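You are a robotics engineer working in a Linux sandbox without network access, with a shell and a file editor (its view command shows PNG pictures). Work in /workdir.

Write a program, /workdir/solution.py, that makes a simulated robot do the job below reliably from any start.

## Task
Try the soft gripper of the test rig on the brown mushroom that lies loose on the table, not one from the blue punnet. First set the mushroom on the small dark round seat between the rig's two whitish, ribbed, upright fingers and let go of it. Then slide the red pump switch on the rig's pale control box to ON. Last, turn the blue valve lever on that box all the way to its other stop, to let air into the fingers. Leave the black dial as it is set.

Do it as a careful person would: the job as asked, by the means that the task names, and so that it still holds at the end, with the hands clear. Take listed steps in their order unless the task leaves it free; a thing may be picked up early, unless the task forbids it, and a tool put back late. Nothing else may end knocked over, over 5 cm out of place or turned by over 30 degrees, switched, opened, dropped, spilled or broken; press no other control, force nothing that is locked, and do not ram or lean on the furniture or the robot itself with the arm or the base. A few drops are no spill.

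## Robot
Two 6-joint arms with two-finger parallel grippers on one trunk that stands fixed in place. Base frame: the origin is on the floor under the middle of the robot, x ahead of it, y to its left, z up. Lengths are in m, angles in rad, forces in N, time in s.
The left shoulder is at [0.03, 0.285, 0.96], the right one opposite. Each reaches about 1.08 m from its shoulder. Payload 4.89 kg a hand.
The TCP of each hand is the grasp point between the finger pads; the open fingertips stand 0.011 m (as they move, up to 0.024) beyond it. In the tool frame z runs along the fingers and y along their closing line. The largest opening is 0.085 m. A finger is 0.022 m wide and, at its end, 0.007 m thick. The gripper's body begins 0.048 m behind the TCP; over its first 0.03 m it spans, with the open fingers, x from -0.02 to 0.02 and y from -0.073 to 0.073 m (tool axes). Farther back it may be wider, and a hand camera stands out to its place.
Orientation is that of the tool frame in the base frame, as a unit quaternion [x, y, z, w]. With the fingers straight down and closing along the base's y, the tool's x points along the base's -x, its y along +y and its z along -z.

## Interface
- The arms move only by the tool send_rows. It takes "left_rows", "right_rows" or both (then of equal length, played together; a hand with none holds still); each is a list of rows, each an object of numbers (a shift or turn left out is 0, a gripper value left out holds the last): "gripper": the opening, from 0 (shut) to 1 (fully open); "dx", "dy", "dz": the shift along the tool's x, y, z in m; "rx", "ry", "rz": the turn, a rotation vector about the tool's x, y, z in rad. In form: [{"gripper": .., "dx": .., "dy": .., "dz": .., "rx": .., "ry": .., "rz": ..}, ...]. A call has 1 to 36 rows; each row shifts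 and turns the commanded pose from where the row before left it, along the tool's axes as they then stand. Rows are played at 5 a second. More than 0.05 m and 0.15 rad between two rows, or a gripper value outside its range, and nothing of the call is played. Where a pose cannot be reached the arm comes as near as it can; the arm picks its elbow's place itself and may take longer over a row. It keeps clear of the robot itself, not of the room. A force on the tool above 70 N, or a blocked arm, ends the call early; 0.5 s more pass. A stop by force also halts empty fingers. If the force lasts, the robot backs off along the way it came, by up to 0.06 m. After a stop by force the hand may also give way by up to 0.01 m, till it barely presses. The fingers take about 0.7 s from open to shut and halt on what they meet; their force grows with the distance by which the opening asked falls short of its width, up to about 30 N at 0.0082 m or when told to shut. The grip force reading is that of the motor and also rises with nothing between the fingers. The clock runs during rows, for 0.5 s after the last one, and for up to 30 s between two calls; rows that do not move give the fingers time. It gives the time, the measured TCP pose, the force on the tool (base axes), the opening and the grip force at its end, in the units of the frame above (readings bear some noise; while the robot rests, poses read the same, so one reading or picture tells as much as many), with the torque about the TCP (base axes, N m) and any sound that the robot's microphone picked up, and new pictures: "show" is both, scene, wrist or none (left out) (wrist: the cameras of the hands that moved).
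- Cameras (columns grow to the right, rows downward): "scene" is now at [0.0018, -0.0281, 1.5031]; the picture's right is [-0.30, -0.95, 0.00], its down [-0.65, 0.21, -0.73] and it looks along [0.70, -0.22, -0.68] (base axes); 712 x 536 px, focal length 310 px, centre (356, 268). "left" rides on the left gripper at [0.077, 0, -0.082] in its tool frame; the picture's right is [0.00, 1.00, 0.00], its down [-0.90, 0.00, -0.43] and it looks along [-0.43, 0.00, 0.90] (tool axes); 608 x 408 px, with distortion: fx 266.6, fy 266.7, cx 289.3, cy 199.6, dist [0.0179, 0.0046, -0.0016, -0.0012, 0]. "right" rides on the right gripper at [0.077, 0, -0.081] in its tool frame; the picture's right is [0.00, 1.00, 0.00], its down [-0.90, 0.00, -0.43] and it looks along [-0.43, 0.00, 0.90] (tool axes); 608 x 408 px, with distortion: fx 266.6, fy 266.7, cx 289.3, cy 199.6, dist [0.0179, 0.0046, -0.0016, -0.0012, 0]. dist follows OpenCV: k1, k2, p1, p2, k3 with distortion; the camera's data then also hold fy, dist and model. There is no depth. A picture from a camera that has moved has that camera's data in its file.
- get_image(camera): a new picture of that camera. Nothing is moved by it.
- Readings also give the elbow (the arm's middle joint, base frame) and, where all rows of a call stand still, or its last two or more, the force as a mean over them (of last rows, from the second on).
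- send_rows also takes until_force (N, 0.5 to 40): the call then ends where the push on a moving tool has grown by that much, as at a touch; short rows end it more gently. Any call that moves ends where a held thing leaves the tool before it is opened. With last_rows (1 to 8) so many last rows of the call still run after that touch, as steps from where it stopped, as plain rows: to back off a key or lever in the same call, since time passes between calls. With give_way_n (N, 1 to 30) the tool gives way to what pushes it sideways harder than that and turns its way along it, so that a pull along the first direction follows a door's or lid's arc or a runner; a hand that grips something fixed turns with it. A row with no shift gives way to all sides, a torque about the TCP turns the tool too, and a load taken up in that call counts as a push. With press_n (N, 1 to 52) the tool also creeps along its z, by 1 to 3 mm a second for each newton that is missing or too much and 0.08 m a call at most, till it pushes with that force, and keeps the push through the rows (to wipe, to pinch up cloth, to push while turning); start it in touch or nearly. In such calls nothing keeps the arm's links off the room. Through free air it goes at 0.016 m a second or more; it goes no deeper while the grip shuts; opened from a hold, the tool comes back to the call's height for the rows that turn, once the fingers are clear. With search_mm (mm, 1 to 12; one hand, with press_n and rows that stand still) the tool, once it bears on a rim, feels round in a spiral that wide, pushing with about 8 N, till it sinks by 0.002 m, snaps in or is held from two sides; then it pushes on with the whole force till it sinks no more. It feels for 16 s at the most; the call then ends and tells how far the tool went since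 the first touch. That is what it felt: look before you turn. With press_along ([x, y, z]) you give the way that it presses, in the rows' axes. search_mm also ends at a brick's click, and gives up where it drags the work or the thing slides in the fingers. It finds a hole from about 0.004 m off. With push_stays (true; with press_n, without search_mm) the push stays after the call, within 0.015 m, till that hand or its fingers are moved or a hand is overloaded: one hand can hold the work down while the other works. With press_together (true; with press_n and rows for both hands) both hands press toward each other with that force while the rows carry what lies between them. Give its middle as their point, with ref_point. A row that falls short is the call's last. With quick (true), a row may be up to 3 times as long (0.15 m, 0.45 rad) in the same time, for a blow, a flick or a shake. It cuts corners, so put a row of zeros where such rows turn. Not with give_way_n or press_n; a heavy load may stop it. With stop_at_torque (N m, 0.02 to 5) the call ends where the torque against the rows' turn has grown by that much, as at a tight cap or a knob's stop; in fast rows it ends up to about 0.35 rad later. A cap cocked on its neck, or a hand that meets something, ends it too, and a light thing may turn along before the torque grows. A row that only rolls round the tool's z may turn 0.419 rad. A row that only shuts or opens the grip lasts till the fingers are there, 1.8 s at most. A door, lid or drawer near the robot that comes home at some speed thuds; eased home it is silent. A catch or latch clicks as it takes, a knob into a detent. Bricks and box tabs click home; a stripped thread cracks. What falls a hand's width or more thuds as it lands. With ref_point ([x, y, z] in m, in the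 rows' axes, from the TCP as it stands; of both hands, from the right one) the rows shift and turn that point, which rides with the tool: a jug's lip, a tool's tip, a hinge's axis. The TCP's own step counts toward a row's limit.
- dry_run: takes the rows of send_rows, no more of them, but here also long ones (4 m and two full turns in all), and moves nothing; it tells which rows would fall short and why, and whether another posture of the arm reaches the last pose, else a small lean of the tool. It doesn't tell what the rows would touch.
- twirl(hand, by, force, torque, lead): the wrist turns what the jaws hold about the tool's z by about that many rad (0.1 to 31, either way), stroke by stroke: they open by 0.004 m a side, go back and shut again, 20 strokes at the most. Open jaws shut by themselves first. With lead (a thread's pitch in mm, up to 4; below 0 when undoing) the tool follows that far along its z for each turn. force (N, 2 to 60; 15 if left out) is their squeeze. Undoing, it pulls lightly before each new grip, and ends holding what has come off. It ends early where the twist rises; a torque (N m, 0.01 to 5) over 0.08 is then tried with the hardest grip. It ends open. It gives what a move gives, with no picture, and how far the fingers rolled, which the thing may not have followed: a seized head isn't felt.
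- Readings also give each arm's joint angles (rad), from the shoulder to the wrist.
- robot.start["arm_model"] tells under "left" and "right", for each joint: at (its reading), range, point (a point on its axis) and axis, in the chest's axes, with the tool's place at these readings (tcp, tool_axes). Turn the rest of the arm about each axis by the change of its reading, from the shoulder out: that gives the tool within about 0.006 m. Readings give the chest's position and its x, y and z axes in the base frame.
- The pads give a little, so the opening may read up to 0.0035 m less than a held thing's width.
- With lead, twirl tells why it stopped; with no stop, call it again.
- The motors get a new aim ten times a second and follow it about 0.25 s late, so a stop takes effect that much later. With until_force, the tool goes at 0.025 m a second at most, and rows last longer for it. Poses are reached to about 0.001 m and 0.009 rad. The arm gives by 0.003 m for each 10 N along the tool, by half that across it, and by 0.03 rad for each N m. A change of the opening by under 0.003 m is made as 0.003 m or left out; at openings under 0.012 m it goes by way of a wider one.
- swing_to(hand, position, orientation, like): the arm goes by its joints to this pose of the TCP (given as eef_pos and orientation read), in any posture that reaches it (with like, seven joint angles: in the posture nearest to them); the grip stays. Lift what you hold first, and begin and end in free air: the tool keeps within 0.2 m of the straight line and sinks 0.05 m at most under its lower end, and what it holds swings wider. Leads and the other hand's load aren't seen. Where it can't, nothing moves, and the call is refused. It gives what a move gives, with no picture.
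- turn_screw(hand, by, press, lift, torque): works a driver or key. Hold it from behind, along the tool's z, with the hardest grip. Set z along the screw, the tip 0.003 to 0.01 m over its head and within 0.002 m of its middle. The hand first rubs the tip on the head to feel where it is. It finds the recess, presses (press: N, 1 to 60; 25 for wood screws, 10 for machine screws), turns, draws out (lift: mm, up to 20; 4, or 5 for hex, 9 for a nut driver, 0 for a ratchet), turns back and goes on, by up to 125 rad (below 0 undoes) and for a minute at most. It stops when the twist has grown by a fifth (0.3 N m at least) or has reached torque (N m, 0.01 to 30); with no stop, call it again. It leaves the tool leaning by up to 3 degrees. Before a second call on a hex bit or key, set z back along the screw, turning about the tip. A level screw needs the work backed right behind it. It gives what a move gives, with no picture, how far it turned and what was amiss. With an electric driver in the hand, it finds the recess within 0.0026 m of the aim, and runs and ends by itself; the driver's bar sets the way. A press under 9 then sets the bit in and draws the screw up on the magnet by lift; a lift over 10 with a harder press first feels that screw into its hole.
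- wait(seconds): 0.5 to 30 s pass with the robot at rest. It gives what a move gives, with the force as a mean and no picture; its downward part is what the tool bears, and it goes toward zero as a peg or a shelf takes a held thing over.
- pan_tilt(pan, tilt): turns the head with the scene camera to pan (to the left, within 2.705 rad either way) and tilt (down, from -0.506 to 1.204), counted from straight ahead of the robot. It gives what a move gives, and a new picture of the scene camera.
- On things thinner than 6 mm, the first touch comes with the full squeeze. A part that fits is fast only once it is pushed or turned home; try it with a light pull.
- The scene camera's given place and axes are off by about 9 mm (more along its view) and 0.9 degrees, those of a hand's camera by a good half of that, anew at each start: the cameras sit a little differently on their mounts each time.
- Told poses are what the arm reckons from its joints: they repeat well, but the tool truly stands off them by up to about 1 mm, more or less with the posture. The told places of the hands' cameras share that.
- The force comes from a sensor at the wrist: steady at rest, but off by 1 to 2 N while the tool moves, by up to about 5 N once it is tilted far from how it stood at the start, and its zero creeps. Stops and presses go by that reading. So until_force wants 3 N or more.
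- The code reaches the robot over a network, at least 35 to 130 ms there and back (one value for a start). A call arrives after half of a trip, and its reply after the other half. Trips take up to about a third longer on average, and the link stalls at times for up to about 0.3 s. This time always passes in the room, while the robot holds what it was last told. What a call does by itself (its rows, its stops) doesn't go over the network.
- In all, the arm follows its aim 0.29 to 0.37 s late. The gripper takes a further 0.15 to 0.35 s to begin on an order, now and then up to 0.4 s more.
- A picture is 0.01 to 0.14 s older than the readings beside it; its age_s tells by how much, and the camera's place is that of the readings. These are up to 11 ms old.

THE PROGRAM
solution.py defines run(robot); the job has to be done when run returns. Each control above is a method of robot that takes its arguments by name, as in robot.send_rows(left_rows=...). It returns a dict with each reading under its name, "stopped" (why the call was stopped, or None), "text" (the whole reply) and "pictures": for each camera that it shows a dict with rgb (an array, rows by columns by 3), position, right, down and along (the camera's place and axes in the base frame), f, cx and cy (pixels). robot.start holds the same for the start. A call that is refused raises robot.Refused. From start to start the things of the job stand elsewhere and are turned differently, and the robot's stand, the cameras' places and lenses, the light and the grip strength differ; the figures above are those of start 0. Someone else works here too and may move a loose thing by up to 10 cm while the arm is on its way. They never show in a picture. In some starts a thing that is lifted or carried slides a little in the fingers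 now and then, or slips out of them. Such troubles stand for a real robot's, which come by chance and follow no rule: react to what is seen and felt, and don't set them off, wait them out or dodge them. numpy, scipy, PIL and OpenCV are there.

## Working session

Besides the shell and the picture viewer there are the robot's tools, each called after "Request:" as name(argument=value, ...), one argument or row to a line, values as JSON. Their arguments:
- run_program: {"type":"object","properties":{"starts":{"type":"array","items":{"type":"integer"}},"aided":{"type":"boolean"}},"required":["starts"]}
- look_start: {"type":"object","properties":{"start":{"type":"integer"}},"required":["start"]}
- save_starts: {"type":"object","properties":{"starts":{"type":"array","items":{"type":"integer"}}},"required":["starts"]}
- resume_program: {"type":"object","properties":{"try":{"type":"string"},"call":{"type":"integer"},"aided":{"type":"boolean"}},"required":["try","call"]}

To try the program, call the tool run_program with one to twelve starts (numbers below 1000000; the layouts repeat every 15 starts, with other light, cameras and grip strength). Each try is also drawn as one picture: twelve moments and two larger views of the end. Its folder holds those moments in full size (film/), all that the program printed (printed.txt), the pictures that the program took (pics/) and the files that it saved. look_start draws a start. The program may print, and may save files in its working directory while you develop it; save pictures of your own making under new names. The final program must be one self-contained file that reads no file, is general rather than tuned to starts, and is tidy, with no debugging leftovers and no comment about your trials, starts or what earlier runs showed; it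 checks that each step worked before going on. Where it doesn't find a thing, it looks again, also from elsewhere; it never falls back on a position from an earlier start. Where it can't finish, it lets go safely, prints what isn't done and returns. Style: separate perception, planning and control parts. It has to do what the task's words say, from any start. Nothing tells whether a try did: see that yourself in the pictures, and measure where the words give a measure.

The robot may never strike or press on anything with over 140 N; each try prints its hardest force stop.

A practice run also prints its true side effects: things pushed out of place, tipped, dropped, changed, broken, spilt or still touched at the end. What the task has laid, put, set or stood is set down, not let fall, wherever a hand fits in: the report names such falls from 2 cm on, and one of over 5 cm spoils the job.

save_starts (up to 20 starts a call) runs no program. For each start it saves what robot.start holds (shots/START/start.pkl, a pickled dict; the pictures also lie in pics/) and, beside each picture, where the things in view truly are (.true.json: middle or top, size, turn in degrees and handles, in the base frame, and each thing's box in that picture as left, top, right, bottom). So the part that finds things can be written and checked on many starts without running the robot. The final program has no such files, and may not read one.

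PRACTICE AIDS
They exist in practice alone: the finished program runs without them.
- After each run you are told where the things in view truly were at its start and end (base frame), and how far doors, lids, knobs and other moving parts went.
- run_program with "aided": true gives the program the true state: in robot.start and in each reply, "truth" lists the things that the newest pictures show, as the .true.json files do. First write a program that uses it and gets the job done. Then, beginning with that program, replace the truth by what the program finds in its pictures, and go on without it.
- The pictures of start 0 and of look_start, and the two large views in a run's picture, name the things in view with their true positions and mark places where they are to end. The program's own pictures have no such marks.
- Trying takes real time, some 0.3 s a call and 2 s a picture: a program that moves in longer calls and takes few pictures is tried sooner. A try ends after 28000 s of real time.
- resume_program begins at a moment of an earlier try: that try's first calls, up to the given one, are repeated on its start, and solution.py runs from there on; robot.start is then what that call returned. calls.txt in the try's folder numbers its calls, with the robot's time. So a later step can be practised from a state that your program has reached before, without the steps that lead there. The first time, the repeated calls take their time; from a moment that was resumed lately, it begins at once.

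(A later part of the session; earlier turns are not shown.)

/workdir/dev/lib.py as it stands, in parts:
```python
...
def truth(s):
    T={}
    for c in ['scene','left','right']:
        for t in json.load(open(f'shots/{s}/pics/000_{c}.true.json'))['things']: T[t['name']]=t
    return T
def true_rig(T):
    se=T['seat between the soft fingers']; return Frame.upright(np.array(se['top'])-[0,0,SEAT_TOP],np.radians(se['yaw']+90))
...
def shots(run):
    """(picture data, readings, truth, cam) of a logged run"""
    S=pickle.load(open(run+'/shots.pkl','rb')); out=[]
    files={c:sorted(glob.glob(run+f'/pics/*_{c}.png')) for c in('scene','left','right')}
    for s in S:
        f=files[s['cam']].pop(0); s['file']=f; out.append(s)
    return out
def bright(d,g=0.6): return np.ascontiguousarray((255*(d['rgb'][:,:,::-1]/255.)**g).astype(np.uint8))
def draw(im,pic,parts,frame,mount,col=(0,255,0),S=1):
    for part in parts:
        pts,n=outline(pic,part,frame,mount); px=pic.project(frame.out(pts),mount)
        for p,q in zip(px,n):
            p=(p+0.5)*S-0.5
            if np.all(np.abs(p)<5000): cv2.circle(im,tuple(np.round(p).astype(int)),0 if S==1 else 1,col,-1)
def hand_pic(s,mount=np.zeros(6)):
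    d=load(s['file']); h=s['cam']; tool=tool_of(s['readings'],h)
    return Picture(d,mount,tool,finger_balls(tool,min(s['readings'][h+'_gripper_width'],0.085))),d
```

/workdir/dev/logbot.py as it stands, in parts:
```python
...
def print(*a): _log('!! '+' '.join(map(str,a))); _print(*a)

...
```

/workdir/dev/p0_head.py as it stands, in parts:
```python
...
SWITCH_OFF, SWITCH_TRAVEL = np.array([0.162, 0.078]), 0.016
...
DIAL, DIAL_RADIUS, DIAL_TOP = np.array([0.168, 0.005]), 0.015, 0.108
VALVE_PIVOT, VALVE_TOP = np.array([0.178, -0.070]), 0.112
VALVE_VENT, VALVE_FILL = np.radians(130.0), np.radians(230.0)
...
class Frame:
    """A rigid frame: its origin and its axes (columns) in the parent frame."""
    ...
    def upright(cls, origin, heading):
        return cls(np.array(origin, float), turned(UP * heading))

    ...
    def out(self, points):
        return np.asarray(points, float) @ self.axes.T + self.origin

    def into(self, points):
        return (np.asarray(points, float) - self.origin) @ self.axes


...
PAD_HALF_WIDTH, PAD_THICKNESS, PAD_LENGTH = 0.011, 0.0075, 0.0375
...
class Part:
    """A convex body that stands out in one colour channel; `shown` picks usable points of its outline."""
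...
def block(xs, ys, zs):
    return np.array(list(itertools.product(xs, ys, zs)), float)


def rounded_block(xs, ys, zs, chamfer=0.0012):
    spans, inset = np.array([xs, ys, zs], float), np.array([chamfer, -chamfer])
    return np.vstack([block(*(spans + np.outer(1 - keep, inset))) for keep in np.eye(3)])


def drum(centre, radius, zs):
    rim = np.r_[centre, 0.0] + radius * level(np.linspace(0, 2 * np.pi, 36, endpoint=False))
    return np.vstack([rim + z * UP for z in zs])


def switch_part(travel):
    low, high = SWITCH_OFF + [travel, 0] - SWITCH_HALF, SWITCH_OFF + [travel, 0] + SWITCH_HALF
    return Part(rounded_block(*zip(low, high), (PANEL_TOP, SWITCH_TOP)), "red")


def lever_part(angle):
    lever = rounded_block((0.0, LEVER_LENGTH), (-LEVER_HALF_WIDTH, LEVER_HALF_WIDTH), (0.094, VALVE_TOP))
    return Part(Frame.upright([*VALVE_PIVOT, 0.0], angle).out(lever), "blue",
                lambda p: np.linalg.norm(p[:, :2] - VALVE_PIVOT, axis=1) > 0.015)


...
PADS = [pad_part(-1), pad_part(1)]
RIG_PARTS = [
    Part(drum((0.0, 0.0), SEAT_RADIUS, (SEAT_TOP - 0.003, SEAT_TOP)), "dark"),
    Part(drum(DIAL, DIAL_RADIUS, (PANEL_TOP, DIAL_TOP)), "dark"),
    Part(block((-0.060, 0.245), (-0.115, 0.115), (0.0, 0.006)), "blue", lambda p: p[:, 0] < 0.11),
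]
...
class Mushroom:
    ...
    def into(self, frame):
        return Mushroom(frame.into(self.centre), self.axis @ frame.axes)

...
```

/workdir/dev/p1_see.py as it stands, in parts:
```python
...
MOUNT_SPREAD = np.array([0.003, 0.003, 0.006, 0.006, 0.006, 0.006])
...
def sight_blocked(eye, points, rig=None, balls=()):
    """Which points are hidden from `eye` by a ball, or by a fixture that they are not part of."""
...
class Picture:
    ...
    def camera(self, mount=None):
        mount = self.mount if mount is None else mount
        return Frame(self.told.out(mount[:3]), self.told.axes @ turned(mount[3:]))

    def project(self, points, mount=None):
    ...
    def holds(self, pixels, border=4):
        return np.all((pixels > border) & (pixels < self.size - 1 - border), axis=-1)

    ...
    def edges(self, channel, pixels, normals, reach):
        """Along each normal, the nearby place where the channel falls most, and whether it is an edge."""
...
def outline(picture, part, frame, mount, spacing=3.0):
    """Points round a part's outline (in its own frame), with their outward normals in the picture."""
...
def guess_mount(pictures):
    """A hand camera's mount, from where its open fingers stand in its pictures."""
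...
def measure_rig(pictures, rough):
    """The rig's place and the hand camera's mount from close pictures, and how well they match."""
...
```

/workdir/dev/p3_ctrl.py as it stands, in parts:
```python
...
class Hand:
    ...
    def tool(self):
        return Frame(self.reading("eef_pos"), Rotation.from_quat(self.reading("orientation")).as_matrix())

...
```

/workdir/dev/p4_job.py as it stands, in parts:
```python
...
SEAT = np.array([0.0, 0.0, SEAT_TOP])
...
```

Request:
run_program(
  starts=[1,0],
  aided=true,
)

```text
start 1: the program ran to its end; ended at 178 s after 76 calls; force stops 0; side effects: none; picture: runs/004_start1/film.png
truly, at the start (base frame, m): brown mushroom middle [0.377, 0.186, 0.819], turned 75.0 degrees; seat between the soft fingers top [0.705, -0.1, 0.853], turned -90.0 degrees; air pump switch middle [0.867, -0.022, 0.897], slid to 0.0 (shut 0.0, open 0.016); air valve middle [0.875, -0.16, 0.901], turned to -50.0 degrees (shut -50.0, open 50.0); tester lever middle [0.602, -0.33, 1.122], turned to -0.0 degrees (shut 0.0, open 90.0); force gauge middle [0.511, -0.28, 1.042], slid to -0.0 (shut 0.0, open 0.065); gauge zero key middle [0.478, -0.296, 0.995], slid to -0.0 (shut 0.0, open 0.002); gauge power key middle [0.478, -0.264, 0.995], slid to -0.0 (shut 0.0, open 0.002); right soft finger tip middle [0.705, -0.146, 0.908], turned to -0.0 degrees (shut 0.0, open 40.0); right soft finger upper link middle [0.705, -0.147, 0.885], turned to -0.1 degrees (shut 0.0, open 40.0); right soft finger lower link middle [0.705, -0.147, 0.862], turned to -0.1 degrees (shut 0.0, open 40.0); left soft finger tip middle [0.705, -0.054, 0.908], turned to -0.0 degrees (shut 0.0, open 40.0)
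truly, at the end (base frame, m): brown mushroom middle [0.705, -0.099, 0.874], turned 77.0 degrees; seat between the soft fingers top [0.705, -0.1, 0.853], turned -90.0 degrees; air pump switch middle [0.883, -0.022, 0.897], slid to 0.016 (shut 0.0, open 0.016); air valve middle [0.875, -0.18, 0.901], turned to 50.0 degrees (shut -50.0, open 50.0); tester lever middle [0.602, -0.33, 1.122], turned to -0.0 degrees (shut 0.0, open 90.0); force gauge middle [0.511, -0.28, 1.042], slid to -0.0 (shut 0.0, open 0.065); gauge zero key middle [0.478, -0.296, 0.995], slid to -0.0 (shut 0.0, open 0.002); gauge power key middle [0.478, -0.264, 0.995], slid to -0.0 (shut 0.0, open 0.002)
truly, parts that move: air pump switch slides from 0 (shut) to 16 (open) mm: 0 at the start, 0 to 16 on the way, 16 at the end; air valve turns from -50 (shut) to 50 (open) degrees: -50 at the start, -50 to 50 on the way, 50 at the end; tester lever turns from 0 (shut) to 90 (open) degrees: -0 at the start, -0 to -0 on the way, -0 at the end; force gauge slides from 0 (shut) to 65 (open) mm: -0 at the start, -0 to -0 on the way, -0 at the end; gauge zero key slides from 0 (shut) to 2 (open) mm: -0 at the start, -0 to -0 on the way, -0 at the end; gauge power key slides from 0 (shut) to 2 (open) mm: -0 at the start, -0 to -0 on the way, -0 at the end; right soft finger tip turns from 0 (shut) to 40 (open) degrees: -0 at the start, -0 to 12.8 on the way, 12.8 at the end; right soft finger upper link turns from 0 (shut) to 40 (open) degrees: -0.1 at the start, -0.1 to 11.9 on the way, 11.9 at the end
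Done: the mushroom is on the seat, the pump is on and the valve is open.

start 0: the program ran to its end; ended at 168 s after 91 calls; force stops 0; side effects: none; picture: runs/004_start0/film.png
truly, at the start (base frame, m): brown mushroom middle [0.925, 0.016, 0.819], turned 110.0 degrees; seat between the soft fingers top [0.739, -0.039, 0.853], turned 135.0 degrees; air pump switch middle [0.68, -0.209, 0.897], slid to 0.0 (shut 0.0, open 0.016); air valve middle [0.576, -0.116, 0.901], turned to -50.0 degrees (shut -50.0, open 50.0); tester lever middle [0.649, 0.197, 1.122], turned to -0.0 degrees (shut 0.0, open 90.0); force gauge middle [0.749, 0.225, 1.042], slid to -0.0 (shut 0.0, open 0.065); finger rig plug middle [0.441, -0.018, 0.915], turned 135.0 degrees; right soft finger tip middle [0.707, -0.006, 0.908], turned to -0.0 degrees (shut 0.0, open 40.0); right soft finger upper link middle [0.706, -0.006, 0.885], turned to -0.1 degrees (shut 0.0, open 40.0); right soft finger lower link middle [0.706, -0.006, 0.862], turned to -0.1 degrees (shut 0.0, open 40.0); pressure regulator middle [0.624, -0.161, 0.898], turned to 120.0 degrees (shut 0.0, open 270.0); finger rig cord middle [0.497, -0.015, 0.818]; right soft finger root middle [0.706, -0.006, 0.839], turned to -0.2 degrees (shut 0.0, open 40.0); left soft finger tip middle [0.771, -0.071, 0.908], turned to -0.0 degrees (shut 0.0, open 40.0)
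truly, at the end (base frame, m): brown mushroom middle [0.738, -0.038, 0.873], turned 50.0 degrees; seat between the soft fingers top [0.739, -0.039, 0.853], turned 135.0 degrees; air pump switch middle [0.668, -0.22, 0.897], slid to 0.016 (shut 0.0, open 0.016); air valve middle [0.576, -0.116, 0.901], turned to -50.0 degrees (shut -50.0, open 50.0)
truly, parts that move: air pump switch slides from 0 (shut) to 16 (open) mm: 0 at the start, 0 to 16 on the way, 16 at the end; air valve turns from -50 (shut) to 50 (open) degrees: -50 at the start, -50 to -50 on the way, -50 at the end; tester lever turns from 0 (shut) to 90 (open) degrees: -0 at the start, -0 to -0 on the way, -0 at the end; force gauge slides from 0 (shut) to 65 (open) mm: -0 at the start, -0 to -0 on the way, -0 at the end; right soft finger tip turns from 0 (shut) to 40 (open) degrees: -0 at the start, -0 to -0 on the way, -0 at the end; right soft finger upper link turns from 0 (shut) to 40 (open) degrees: -0.1 at the start, -0.1 to -0.1 on the way, -0.1 at the end; right soft finger lower link turns from 0 (shut) to 40 (open) degrees: -0.1 at the start, -0.1 to -0.1 on the way, -0.1 at the end; pressure regulator turns from 0 (shut) to 270 (open) degrees: 120 at the start, 120 to 120 on the way, 120 at the end
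Stopped: the pump switch does not go to its stop. Not done: slide the pump switch to ON; turn the valve lever to its other stop; take the hands clear.
```

```bash
cd /workdir && cat > dev/lg.sh <<'E'
grep -v "get_image\| wait " runs/$1/log.txt | sed "s/send_rows //; s/_rows'//; s/'//g; s/until_force/uf/" | cut -c1-${2:-190}
E
sh dev/lg.sh 004_start1
```

```text
  #1 {left: 14} t=3.6 p=[0.4005, 0.52, 1.3302] F=[-0.1, -0.1, 0.0] w=0.0851 g=0.0
  #2 {right: 11} t=6.5 p=[0.3999, -0.5208, 1.3303] F=[-0.1, 0.7, 0.0] w=0.0851 g=0.1
>> search_rig [ 0.69  -0.082  0.8  ] 0.00 err [-15.0 18.0 0.0] 0.00 score 0.97 (0.2s)
>> fruit_balls [[0.48, 0.386, 0.824, 0.057]] (0.0s)
>> brown_spots [[0.38, 0.198, 0.824]] (0.0s)
  #4 {right: 21} t=12.8 p=[0.768, -0.037, 1.0557] F=[-0.1, -1.1, 0.3] w=0.0851 g=0.0
  #7 {right: 28} t=20.7 p=[0.7411, -0.0393, 1.0525] F=[0.3, -0.8, 0.3] w=0.0851 g=0.1
>> measure_rig [ 0.7056 -0.1002  0.7984] 0.07 err [0.6 -0.2 -1.6] 0.07 mount [2.2 3.8 4.1 5.1 1.9 7.2] match 0.67 (0.7s)
  #10 {right: 14} t=26.4 p=[0.353, 0.2218, 0.9478] F=[0.7, 0.1, 0.4] w=0.0851 g=0.0
>> fruit_balls [[0.475, 0.376, 0.823, 0.041]] (0.0s)
>> brown_spots [[0.383, 0.184, 0.823]] (0.0s)
>> brown_spots [[0.387, 0.184, 0.876]] (0.0s)
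  #13 {right: 12} t=31.2 p=[0.3832, 0.1806, 0.9519] F=[0.5, 0.9, -0.4] w=0.0851 g=0.0
>> fruit_balls [[0.487, 0.392, 0.823, 0.043], [0.479, 0.364, 0.823, 0.043]] (0.0s)
>> brown_spots [[0.383, 0.18, 0.823]] (0.0s)
>> brown_spots [[0.379, 0.156, 0.876]] (0.0s)
>> resting_mushroom box c=[0.3772 0.1855 0.8167] tilt=0 az=91 match=0.84 intool=[33.7 6.6 125.3] true c=[0.377, 0.186, 0.819] tilt=0 (0.5s)
  #16 {right: 22} t=39.4 p=[0.3991, -0.521, 1.328] F=[0.3, 0.1, -0.1] w=0.0851 g=0.1
  #17 {left: 22} t=44.8 p=[0.7845, -0.1006, 1.0635] F=[-0.5, -0.1, 0.5] w=0.0851 g=0.1
  #20 {left: 33} t=53.8 p=[0.7963, -0.0343, 1.0511] F=[-0.4, 0.1, 0.2] w=0.0851 g=0.1
>> measure_rig [ 0.705  -0.0999  0.7985] -0.04 err [-0.0 0.1 -1.5] -0.04 mount [-3.0 -0.8 -9.9 -5.9 -13.7 9.1] match 0.79 (0.7s)
  #23 {left: 3} t=57.6 p=[0.7964, -0.0341, 1.0509] F=[0.0, 0.1, 0.3] w=0.0724 g=0.0 | left_mean force: [-0.38, -0.01, 0.14] | right_mean force: [-0.1, 0.02, -0.07]
  #24 {left: 29} t=64.2 p=[0.3768, 0.1858, 0.8887] F=[-0.1, 0.2, 0.2] w=0.0724 g=0.1
>> fit_cap box c=[0.3769 0.1856 0.8168] tilt=0 az=73 match=0.83 intool=[-0.2 0.2 66.3] true c=[0.377, 0.186, 0.819] tilt=0 (0.0s)
  #27 {left: 9, uf: 6} t=68.1 p=[0.3772, 0.1858, 0.8579] F=[-0.3, -0.4, 0.3] w=0.0724 g=0.0
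>> fit_cap box c=[0.3772 0.1856 0.8168] tilt=0 az=77 match=0.72 intool=[-0.1 -0.0 35.7] true c=[0.377, 0.186, 0.819] tilt=0 (0.0s)
  #30 {left: 9, uf: 6} t=72.1 p=[0.3768, 0.1863, 0.8281] F=[-0.3, -0.5, 0.4] w=0.0724 g=0.0
>> fit_cap box c=[0.3775 0.1859 0.8169] tilt=1 az=79 match=0.56 intool=[-0.5 0.5 5.8] true c=[0.377, 0.186, 0.819] tilt=0 (0.0s)
  #33 {left: 3} t=75.2 p=[0.3769, 0.1863, 0.8282] F=[-0.4, -0.4, 0.3] w=0.0524 g=0.1 | left_mean force: [-0.28, -0.2, 0.37] | right_mean force: [0.29, 0.02, -0.04]
  #34 {left: 3} t=76.8 p=[0.3769, 0.1863, 0.8283] F=[-0.5, -0.3, 0.7] w=0.0471 g=0.6 | left_mean force: [-0.41, -0.16, 0.73] | right_mean force: [0.32, 0.01, -0.01]
  #35 {left: 5} t=78.6 p=[0.3769, 0.1861, 0.844] F=[0.3, -0.3, -0.6] w=0.0471 g=1.2
>> fit_cap box c=[0.3778 0.1837 0.8314] tilt=12 az=64 match=0.97 intool=[-1.6 1.1 7.2] true c=[0.377, 0.186, 0.835] tilt=0 (0.0s)
  #38 {left: 27} t=86.1 p=[0.7032, -0.1008, 0.9001] F=[-0.7, 0.3, 0.0] w=0.0471 g=0.9
>> fit_cap box c=[ 0.7056 -0.1026  0.8843] tilt=8 az=88 match=0.95 intool=[-2.8 1.1 10.3] true c=[0.704, -0.1, 0.891] tilt=12 (0.0s)
  #41 {left: 28, uf: 4} t=93.9 p=[0.7041, -0.1014, 0.8918] F=[0.2, -0.2, -0.1] w=0.0471 g=0.8
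  #42 {left: 13, uf: 3} t=97.3 p=[0.7033, -0.1009, 0.8839] F=[0.4, -0.1, 0.7] w=0.0471 g=1.0
  #43 {left: 3} t=99.1 p=[0.7033, -0.1009, 0.8839] F=[0.5, -0.1, 1.3] w=0.0557 g=0.1 | left_mean force: [0.33, 0.03, 0.97] | right_mean force: [0.26, -0.07, -0.17]
  #44 {left: 3} t=101.1 p=[0.7033, -0.1009, 0.8839] F=[0.4, -0.3, 1.0] w=0.0728 g=0.1 | left_mean force: [0.35, 0.05, 1.01] | right_mean force: [0.31, -0.06, -0.16]
  #45 {left: 8} t=103.5 p=[0.7003, -0.1141, 0.9418] F=[0.0, 0.4, 0.8] w=0.0728 g=0.1
  #46 {left: 12} t=106.9 p=[0.6861, -0.1297, 1.0024] F=[0.2, 0.2, -0.2] w=0.0728 g=0.1
>> fruit_balls [] (0.1s)
>> brown_spots [] (0.1s)
>> brown_spots [[0.711, -0.096, 0.876]] (0.0s)
  #49 {left: 16} t=112.5 p=[0.7089, -0.0949, 1.005] F=[-0.5, -0.1, 0.1] w=0.0728 g=0.0
>> fruit_balls [] (0.1s)
>> brown_spots [[0.723, -0.112, 0.823], [0.979, 0.072, 0.823]] (0.1s)
>> brown_spots [[0.699, -0.092, 0.876], [0.907, 0.048, 0.876]] (0.1s)
>> resting_mushroom box c=[ 0.7055 -0.096   0.8706] tilt=0 az=-3 match=0.94 intool=[40.3 -2.2 122.6] true c=[0.705, -0.095, 0.874] tilt=10 (0.8s)
  #52 {left: 12} t=118.1 p=[0.8332, -0.1199, 1.0134] F=[-0.6, -0.1, 0.8] w=0.0728 g=0.0
>> read_controls -4.0 -49.0 true 0.0 -50.0 (0.0s)
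  #55 {left: 3} t=123.6 p=[0.8332, -0.1199, 1.0133] F=[-0.9, -0.1, 0.4] w=0.0 g=21.4 | left_mean force: [-1.0, -0.18, 0.59] | right_mean force: [0.2, 0.1, -0.06]
  #56 {left: 19} t=128.2 p=[0.8342, -0.0177, 0.9472] F=[-0.3, -0.2, 0.8] w=0.0 g=21.2
  #57 {left: 10, uf: 5} t=130.9 p=[0.8344, -0.0199, 0.9184] F=[-0.3, 0.1, 1.0] w=0.0 g=21.7
  #58 {left: 11, uf: 8} t=133.9 p=[0.8584, -0.0186, 0.9183] F=[-0.5, 0.0, 0.4] w=0.0 g=20.6
  #59 {left: 16, uf: 5} t=136.6 p=[0.8614, -0.0195, 0.9183] F=[-1.1, -1.0, 0.7] w=0.0 g=15.9 | heard: click | stopped in row 10 (left hand): the force on the tool changed by as much as was a
  #60 {left: 8} t=139.0 p=[0.8556, -0.0175, 0.9476] F=[-0.3, 0.2, 0.3] w=0.0 g=21.1
  #61 {left: 24} t=144.9 p=[0.8323, -0.0543, 0.9965] F=[-0.6, 0.6, -0.3] w=0.0 g=21.2
>> read_controls 16.5 -49.0 true 0.016 -50.0 (0.0s)
  #64 {left: 3} t=147.8 p=[0.8322, -0.054, 0.9963] F=[-0.2, 0.3, 0.3] w=0.0 g=21.0
>> read_controls 16.5 -49.0 true 0.016 -50.0 (0.0s)
  #67 {left: 3} t=154.4 p=[0.8322, -0.0541, 0.9964] F=[-0.2, 0.3, 0.3] w=0.0 g=21.1 | left_mean force: [-0.46, 0.29, 0.22] | right_mean force: [0.06, 0.19, 0.18]
  #68 {left: 6} t=156.4 p=[0.868, -0.1312, 0.9487] F=[-0.8, -0.2, 1.1] w=0.0 g=21.1
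  #69 {left: 10, uf: 5} t=159.2 p=[0.873, -0.1336, 0.9202] F=[-0.3, 0.5, 2.2] w=0.0 g=20.9
  #70 {left: 21, uf: 8} t=164.2 p=[0.8428, -0.1721, 0.9183] F=[-0.9, 0.2, 0.4] w=0.0 g=20.8 | heard: click
  #71 {left: 17, uf: 5} t=167.0 p=[0.8444, -0.1744, 0.9188] F=[-2.0, 0.9, 0.8] w=0.0 g=21.0 | heard: click | stopped in row 11 (left hand): the force on the tool changed by as much as was as
  #72 {left: 8} t=169.4 p=[0.8366, -0.168, 0.949] F=[-1.3, 0.2, 0.5] w=0.0 g=20.9
  #73 {left: 6} t=171.6 p=[0.8314, -0.0544, 0.996] F=[-0.6, -0.1, 0.2] w=0.0 g=21.1
>> read_controls 16.5 49.0 true 0.016 50.0 (0.0s)
  #76 {left: 22} t=178.1 p=[0.3995, 0.5181, 1.3314] F=[0.2, -0.3, 0.3] w=0.0 g=20.5
!! Done: the mushroom is on the seat, the pump is on and the valve is open.
```

```bash
cd /workdir && sh dev/lg.sh 004_start0 | grep ">>\|!!\||"
```

```text
>> search_rig [ 0.722 -0.01   0.8  ] -132.00 err [-17.0 29.0 0.0] 3.00 score 0.95 (0.3s)
>> fruit_balls [[1.171, -0.176, 0.824, 0.068], [1.143, -0.168, 0.824, 0.067]] (0.0s)
>> brown_spots [[0.899, 0.036, 0.824]] (0.0s)
>> measure_rig [ 0.7387 -0.0396  0.7988] -135.36 err [-0.3 -0.6 -1.2] -0.36 mount [3.7 -2.7 -3.3 1.3 5.2 4.6] match 0.78 (0.6s)
>> fruit_balls [] (0.0s)
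>> brown_spots [[0.926, 0.012, 0.823]] (0.0s)
>> brown_spots [[0.918, 0.016, 0.876]] (0.0s)
>> fruit_balls [] (0.0s)
>> brown_spots [[0.922, 0.008, 0.823]] (0.0s)
>> brown_spots [[0.894, -0.004, 0.876]] (0.0s)
>> resting_mushroom box c=[0.9252 0.0154 0.8165] tilt=0 az=179 match=0.66 intool=[37.4 2.8 125.7] true c=[0.925, 0.016, 0.819] tilt=0 (0.5s)
  #16 {right: 3} t=33.6 p=[0.9245, -0.0255, 0.9466] F=[-0.9, -0.1, -0.7] w=0.0725 g=0.0 | left_mean force: [0.34, -0.2, -0.18] | right_mean force: [-1.04, -0.16, -0.44]
>> fit_cap box c=[0.9256 0.0154 0.8165] tilt=0 az=172 match=0.87 intool=[5.6 -2.4 70.6] true c=[0.925, 0.016, 0.819] tilt=0 (0.0s)
>> fit_cap box c=[0.9256 0.0151 0.8166] tilt=0 az=155 match=0.75 intool=[2.4 -0.5 40.7] true c=[0.925, 0.016, 0.819] tilt=0 (0.0s)
>> fit_cap box c=[0.9256 0.016  0.8166] tilt=1 az=150 match=0.56 intool=[0.8 0.5 11.2] true c=[0.925, 0.016, 0.819] tilt=0 (0.0s)
  #26 {right: 3} t=45.4 p=[0.9231, 0.0141, 0.8322] F=[-0.7, -0.2, -0.1] w=0.052 g=0.1 | left_mean force: [0.36, -0.29, -0.17] | right_mean force: [-0.72, -0.19, 0.17]
  #27 {right: 3} t=46.9 p=[0.9231, 0.0141, 0.8323] F=[-1.0, 0.1, 0.2] w=0.0467 g=1.2 | left_mean force: [0.37, -0.28, -0.19] | right_mean force: [-0.86, -0.31, 0.37]
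>> fit_cap box c=[0.9286 0.0153 0.8322] tilt=9 az=139 match=0.98 intool=[-1.6 0.2 11.8] true c=[0.925, 0.015, 0.836] tilt=1 (0.0s)
>> fit_cap box c=[ 0.7368 -0.0378  0.8867] tilt=2 az=-33 match=0.98 intool=[-0.0 0.1 11.0] true c=[0.736, -0.037, 0.89] tilt=9 (0.0s)
  #36 {right: 3} t=63.6 p=[0.7351, -0.0387, 0.8844] F=[-1.0, 0.6, -0.5] w=0.0545 g=0.0 | left_mean force: [0.11, -0.54, -0.19] | right_mean force: [-0.76, 0.56, -0.35]
  #37 {right: 3} t=65.3 p=[0.7351, -0.0387, 0.8843] F=[-0.7, 0.4, -0.6] w=0.0725 g=0.0 | left_mean force: [0.13, -0.56, -0.19] | right_mean force: [-0.76, 0.56, -0.42]
>> fruit_balls [] (0.0s)
>> brown_spots [] (0.0s)
>> brown_spots [[0.734, -0.04, 0.876]] (0.0s)
>> fruit_balls [] (0.0s)
>> brown_spots [] (0.0s)
>> brown_spots [[0.73, -0.048, 0.876]] (0.0s)
>> resting_mushroom box c=[ 0.7372 -0.0384  0.8719] tilt=0 az=76 match=0.73 intool=[33.1 0.9 124.1] true c=[0.738, -0.038, 0.873] tilt=0 (0.5s)
>> read_controls -2.0 -50.0 true 0.0 -50.0 (0.0s)
  #48 {right: 3} t=83.1 p=[0.6485, -0.1326, 1.0125] F=[0.0, 0.6, -0.8] w=0.0 g=22.6 | left_mean force: [-0.62, -0.42, 0.55] | right_mean force: [-0.1, 0.53, -0.65]
  #51 {right: 10, uf: 8} t=90.4 p=[0.6818, -0.2054, 0.9162] F=[-0.4, 0.6, 0.3] w=0.0 g=22.5 | heard: click
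  #52 {right: 16, uf: 5} t=92.8 p=[0.6802, -0.2066, 0.9159] F=[1.1, 1.1, -0.3] w=0.0 g=22.3 | stopped in row 9 (right hand): the force on the tool changed by as much as was asked; the comman
>> read_controls 13.5 -50.0 true 0.016 -50.0 (0.0s)
  #57 {right: 3} t=100.8 p=[0.6442, -0.1229, 1.0127] F=[0.0, 0.1, 0.1] w=0.0 g=22.1 | left_mean force: [-0.86, -0.78, 0.11] | right_mean force: [-0.14, 0.17, 0.07]
  #61 {right: 17, uf: 5} t=109.3 p=[0.6805, -0.2069, 0.9163] F=[-0.1, 0.8, 0.0] w=0.0 g=22.1 | stopped in row 10 (right hand): the force on the tool changed by as much as was asked; the comm
>> read_controls 13.0 -50.0 true 0.016 -50.0 (0.0s)
  #66 {right: 3} t=117.5 p=[0.6446, -0.1217, 1.0125] F=[-0.4, 0.2, 0.1] w=0.0 g=22.2 | left_mean force: [-0.24, -0.59, -0.28] | right_mean force: [-0.2, 0.26, 0.13]
  #70 {right: 16, uf: 5} t=125.9 p=[0.6808, -0.2066, 0.9165] F=[0.8, 1.1, -0.2] w=0.0 g=22.1 | stopped in row 9 (right hand): the force on the tool changed by as much as was asked; the comma
>> read_controls 13.0 -50.0 true 0.016 -50.0 (0.1s)
  #75 {right: 3} t=134.1 p=[0.6446, -0.1223, 1.0129] F=[-0.1, -0.3, -0.2] w=0.0 g=22.4 | left_mean force: [-0.22, -0.41, -0.01] | right_mean force: [0.38, 0.09, -0.38]
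  #79 {right: 16, uf: 5} t=142.4 p=[0.6804, -0.2066, 0.9162] F=[1.0, 0.7, -0.2] w=0.0 g=22.7 | stopped in row 9 (right hand): the force on the tool changed by as much as was asked; the comma
>> read_controls 13.5 -50.0 true 0.016 -50.0 (0.0s)
  #84 {right: 3} t=150.4 p=[0.6444, -0.1226, 1.0126] F=[-0.3, 0.3, 0.1] w=0.0 g=22.7 | left_mean force: [-0.2, -0.39, -0.05] | right_mean force: [-0.05, 0.37, -0.11]
  #88 {right: 16, uf: 5} t=159.0 p=[0.6801, -0.2065, 0.9163] F=[0.5, 0.8, -0.3] w=0.0 g=22.3 | stopped in row 9 (right hand): the force on the tool changed by as much as was asked; the comma
!! Stopped: the pump switch does not go to its stop. Not done: slide the pump switch to ON; turn the valve lever to its other stop; take the hands clear.
```

View /workdir/runs/004_start1/film.png

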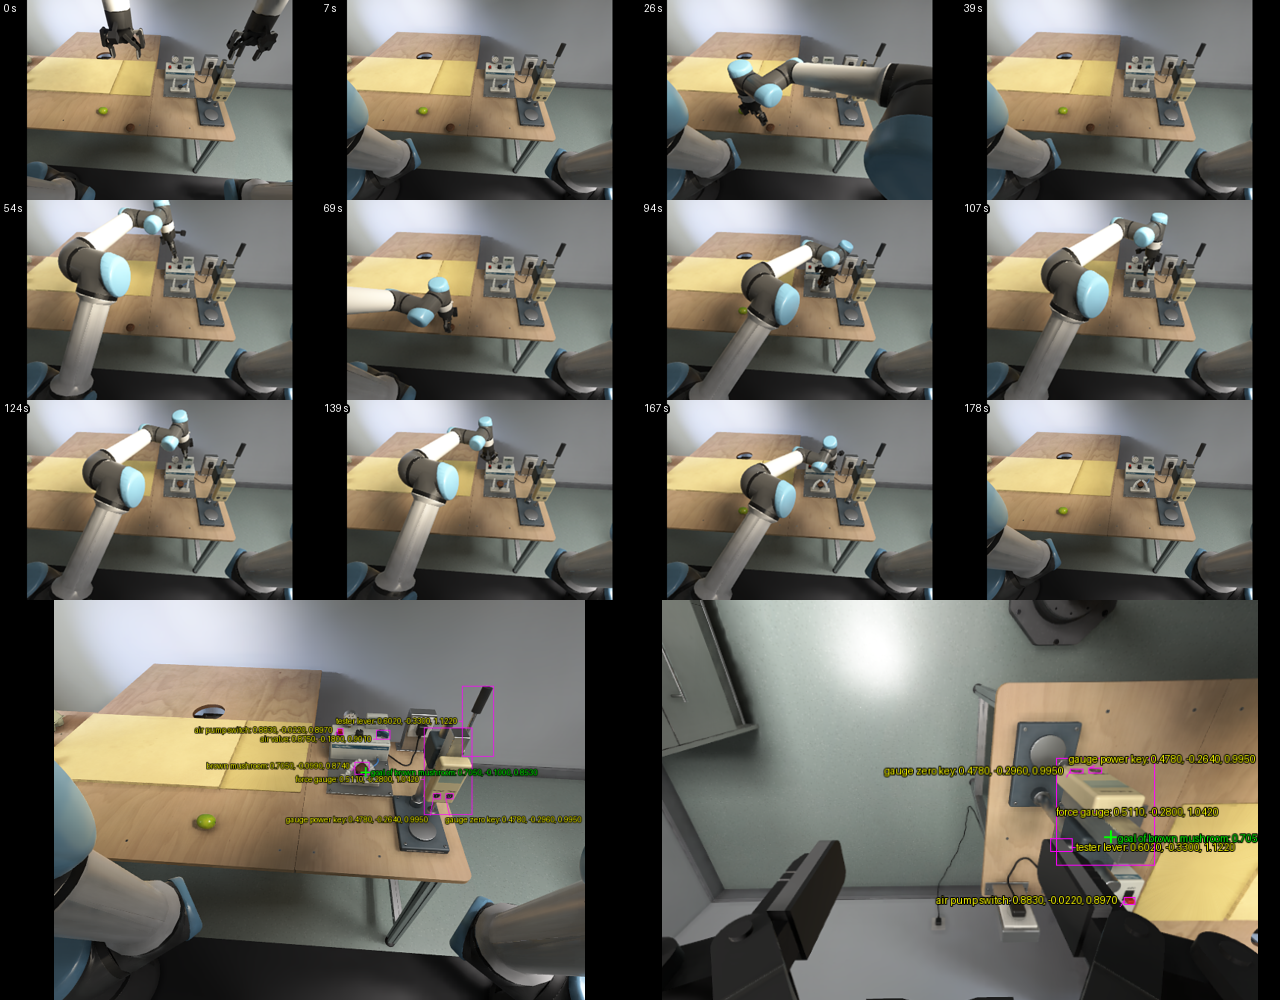

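```bash
cd /workdir && cat > dev/t13.py <<'E'
exec(open('dev/lib.py').read())
rows=[]
for run,h,st in (('004_start0','right',0),('004_start1','left',1)):
    S=[s for s in shots('runs/'+run) if s['cam']==h][1:]; rig0=true_rig(truth(st))
    P=[hand_pic(s) for s in S[:2]]
    rig,m,mt=measure_rig([p for p,_ in P],rig0)
    for pic,d in P:
        Z=5; im=cv2.resize(bright(d),None,fx=Z,fy=Z,interpolation=cv2.INTER_CUBIC); draw(im,pic,RIG_PARTS+[switch_part(0),lever_part(VALVE_VENT)],rig,m,S=Z); draw(im,pic,PADS,pic.tool,m,S=Z)
        im=cv2.copyMakeBorder(im,300,300,300,300,0); row=[]
        for p in [*rig.out([SEAT,[*DIAL,0.1],[*SWITCH_OFF,0.1],[.168,-.058,0.1],[-0.06,0.115,0]]),pic.tool.out([0,0.043,0.005])]:
            c=(pic.project(p,m)*Z).astype(int)+300; c=np.clip(c,170,np.array(im.shape[1::-1])-170); row.append(im[c[1]-160:c[1]+160,c[0]-160:c[0]+160])
        rows.append(np.hstack(row))
cv2.imwrite('/tmp/m.png',np.vstack(rows))
E
python3 dev/t13.py
```

```text
(no output)
```

View /tmp/m.png

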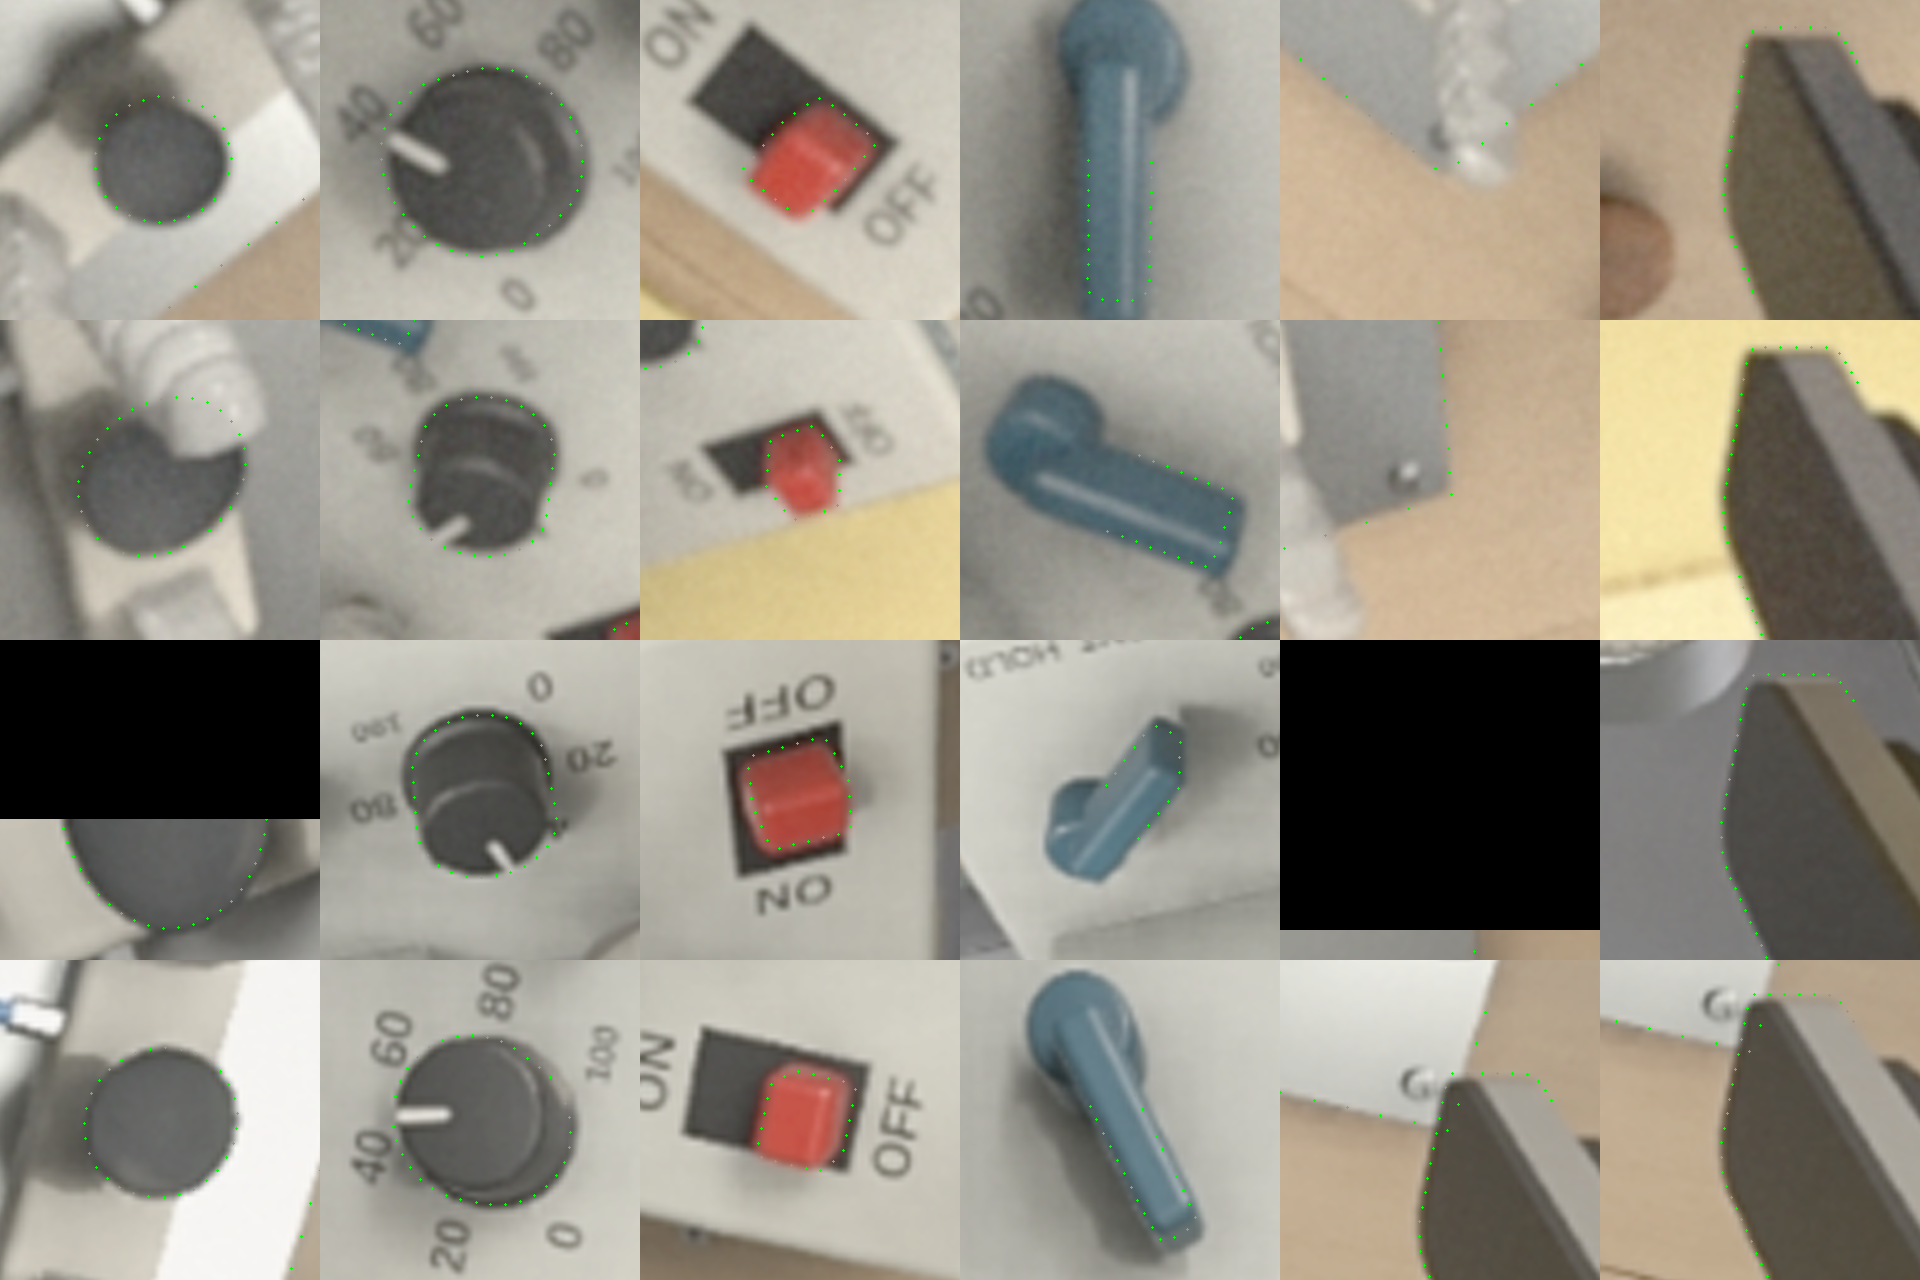

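```bash
cd /workdir && cat > dev/fitmodel.py <<'E'
exec(open('dev/lib.py').read())
P0=dict(seat_r=.017,seat_top=.053,seat_th=.003,dial_r=.014,skirt_r=.016,dial_top=.108,sw_x=.007,sw_y=.008,sw_top=.105,sw_bot=.089,lv_len=.038,lv_w=.004,lv_top=.112,lv_bot=.094,pl_x=-.06,pl_y=.115,pl_z=.006,pad_tip=0.011,pad_half=.0425,pad_th=.0066,pad_w=.011,pad_ch=.003)
names=list(P0)
def model(v):
    p=dict(zip(names,v)); M={}
    M['seat']=Part(drum((0,0),p['seat_r'],(p['seat_top']-p['seat_th'],p['seat_top'])),'dark')
    M['dial']=Part(np.vstack([drum(DIAL,p['skirt_r'],(.088,.091)),drum(DIAL,p['dial_r'],(p['dial_top'],))]),'dark')
    M['switch']=Part(rounded_block((-p['sw_x'],p['sw_x']),(-p['sw_y'],p['sw_y']),(p['sw_bot'],p['sw_top'])),'red')
    M['lever']=Part(rounded_block((0,p['lv_len']),(-p['lv_w'],p['lv_w']),(p['lv_bot'],p['lv_top'])),'blue',lambda q:q[:,0]>0.016)
    M['plate']=Part(block((p['pl_x'],.245),(-p['pl_y'],p['pl_y']),(0,p['pl_z'])),'blue',lambda q:q[:,0]<0.11)
    for side in(-1,1):
        tip=p['pad_tip'];c=p['pad_ch']; ys=side*p['pad_half'],side*(p['pad_half']+p['pad_th'])
        M[f'pad{side}']=Part(np.vstack([block((i-p['pad_w'],p['pad_w']-i),ys,(tip-PAD_LENGTH,tip-b)) for i,b in((0,c),(.3*c,.3*c),(c,0))]),'dark',PADS[0].shown)
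    return M
groups=[];obs=[]
for run in sys.argv[1:]:
    st=int(run.split('start')[1]); S=shots('runs/'+run); rig=true_rig(truth(st%15))
    for h in('left','right'):
        ss=[s for s in S if s['cam']==h][1:]
        if len(ss)<6: continue
        pics=[hand_pic(s)[0] for s in ss]; m=guess_mount(pics[:2]); g=len(groups); groups.append((rig,m))
        for s,pic in zip(ss,pics):
            T=s['truth']; w=s['readings'][h+'_gripper_width']
            if w>0.084: obs+=[(g,pic,k,None) for k in('pad-1','pad1')]
            d=np.linalg.norm(pic.told.origin-rig.out([0.08,0,0.07]))
            if d>0.36 or 0.04<w<0.05: continue
            I=Frame.upright([0,0,0],0)
            if T['brown mushroom']['centre'][2]<0.83 and T['air valve']['now']<0: obs.append((g,pic,'seat',I))
            obs+=[(g,pic,'dial',I),(g,pic,'plate',I),(g,pic,'switch',Frame.upright([SWITCH_OFF[0]+T['air pump switch']['now'],SWITCH_OFF[1],0],0)),(g,pic,'lever',Frame.upright([*VALVE_PIVOT,0],np.radians(180+T['air valve']['now'])))]
n0=len(names); x0=np.r_[list(P0.values()),np.concatenate([np.r_[0,0,0,0,m] for _,m in groups])]; x=x0.copy()
def pix(x,M,o):
    g,pic,k,F=o; n=x[n0+10*g:n0+10*g+10]; rig=groups[g][0]; R=Frame.upright(rig.origin+n[:3],rig.heading+n[3])
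    fr=pic.tool if F is None else Frame(R.out(F.origin),R.axes@F.axes)
    return fr,n[4:],pic.project(fr.out(M[k].corners),n[4:])
for reach in(5,3,3):
    M=model(x[:n0]); E=[]
    for o in obs:
        g,pic,k,F=o; fr,m,_=pix(x,M,o)
        if (pic.camera(m).into(fr.out(M[k].corners))[:,2]<0.01).any(): continue
        pts,nr=outline(pic,M[k],fr,m); w=fr.out(pts); keep=pic.holds(pic.project(w,m))
        if F is not None: keep&=~sight_blocked(pic.camera(m).origin,w,groups[g][0],pic.in_view)
        tg,f=pic.edges(M[k].channel,pic.project(w[keep],m),nr[keep],reach)
        if f.sum()>5: E.append((o,nr[keep][f],tg[f]))
    def miss(x):
        M=model(x[:n0]); return [(pix(x,M,o)[2]@nr.T).max(0)-np.sum(tg*nr,1) for o,nr,tg in E]
    def res(x):
        r=np.concatenate(miss(x)); G=x[n0:].reshape(-1,10)
        return np.r_[np.sign(r)*np.sqrt(np.log1p((r/0.8)**2)),(x-x0)[:n0]/0.0005,(G[:,:4]/[.0001,.0001,.00005,.0003]).ravel(),(G[:,4:]/MOUNT_SPREAD).ravel()]
    x=least_squares(res,x,x_scale='jac',max_nfev=6).x
print({k:round(v,4) for k,v in zip(names,x.tolist())}); print((x[n0:].reshape(-1,10)*1000).round(1))
ms=miss(x)
for k in M: r=np.concatenate([m for m,e in zip(ms,E) if e[0][2]==k]); print(k,len(r),np.median(np.abs(r)).round(2),end='; ')
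E
time python3 dev/fitmodel.py 003_start1 004_start0 004_start1
```

```text
{'seat_r': 0.0171, 'seat_top': 0.0551, 'seat_th': 0.0029, 'dial_r': 0.0132, 'skirt_r': 0.0168, 'dial_top': 0.1095, 'sw_x': 0.0065, 'sw_y': 0.0087, 'sw_top': 0.1044, 'sw_bot': 0.0881, 'lv_len': 0.0392, 'lv_w': 0.0043, 'lv_top': 0.113, 'lv_bot': 0.0949, 'pl_x': -0.0592, 'pl_y': 0.1135, 'pl_z': 0.0086, 'pad_tip': 0.0105, 'pad_half': 0.0425, 'pad_th': 0.0068, 'pad_w': 0.0107, 'pad_ch': 0.004}
[[ -0.2  -0.   -0.1  -0.8  -4.6  -0.5 -11.1  -6.5  -6.7   4.2]
 [  0.1   0.7   0.    0.3   3.7  -2.4  -4.7   0.6   8.    6.9]
 [ -0.   -0.1  -0.    0.   -4.   -0.3 -11.1  -6.4  -7.7   3.9]]
seat 592 0.32; dial 2222 0.34; switch 777 0.72; lever 728 0.43; plate 949 0.57; pad-1 509 0.5; pad1 522 0.45; 
real	0m17.174s
user	0m18.179s
sys	0m0.651s
```

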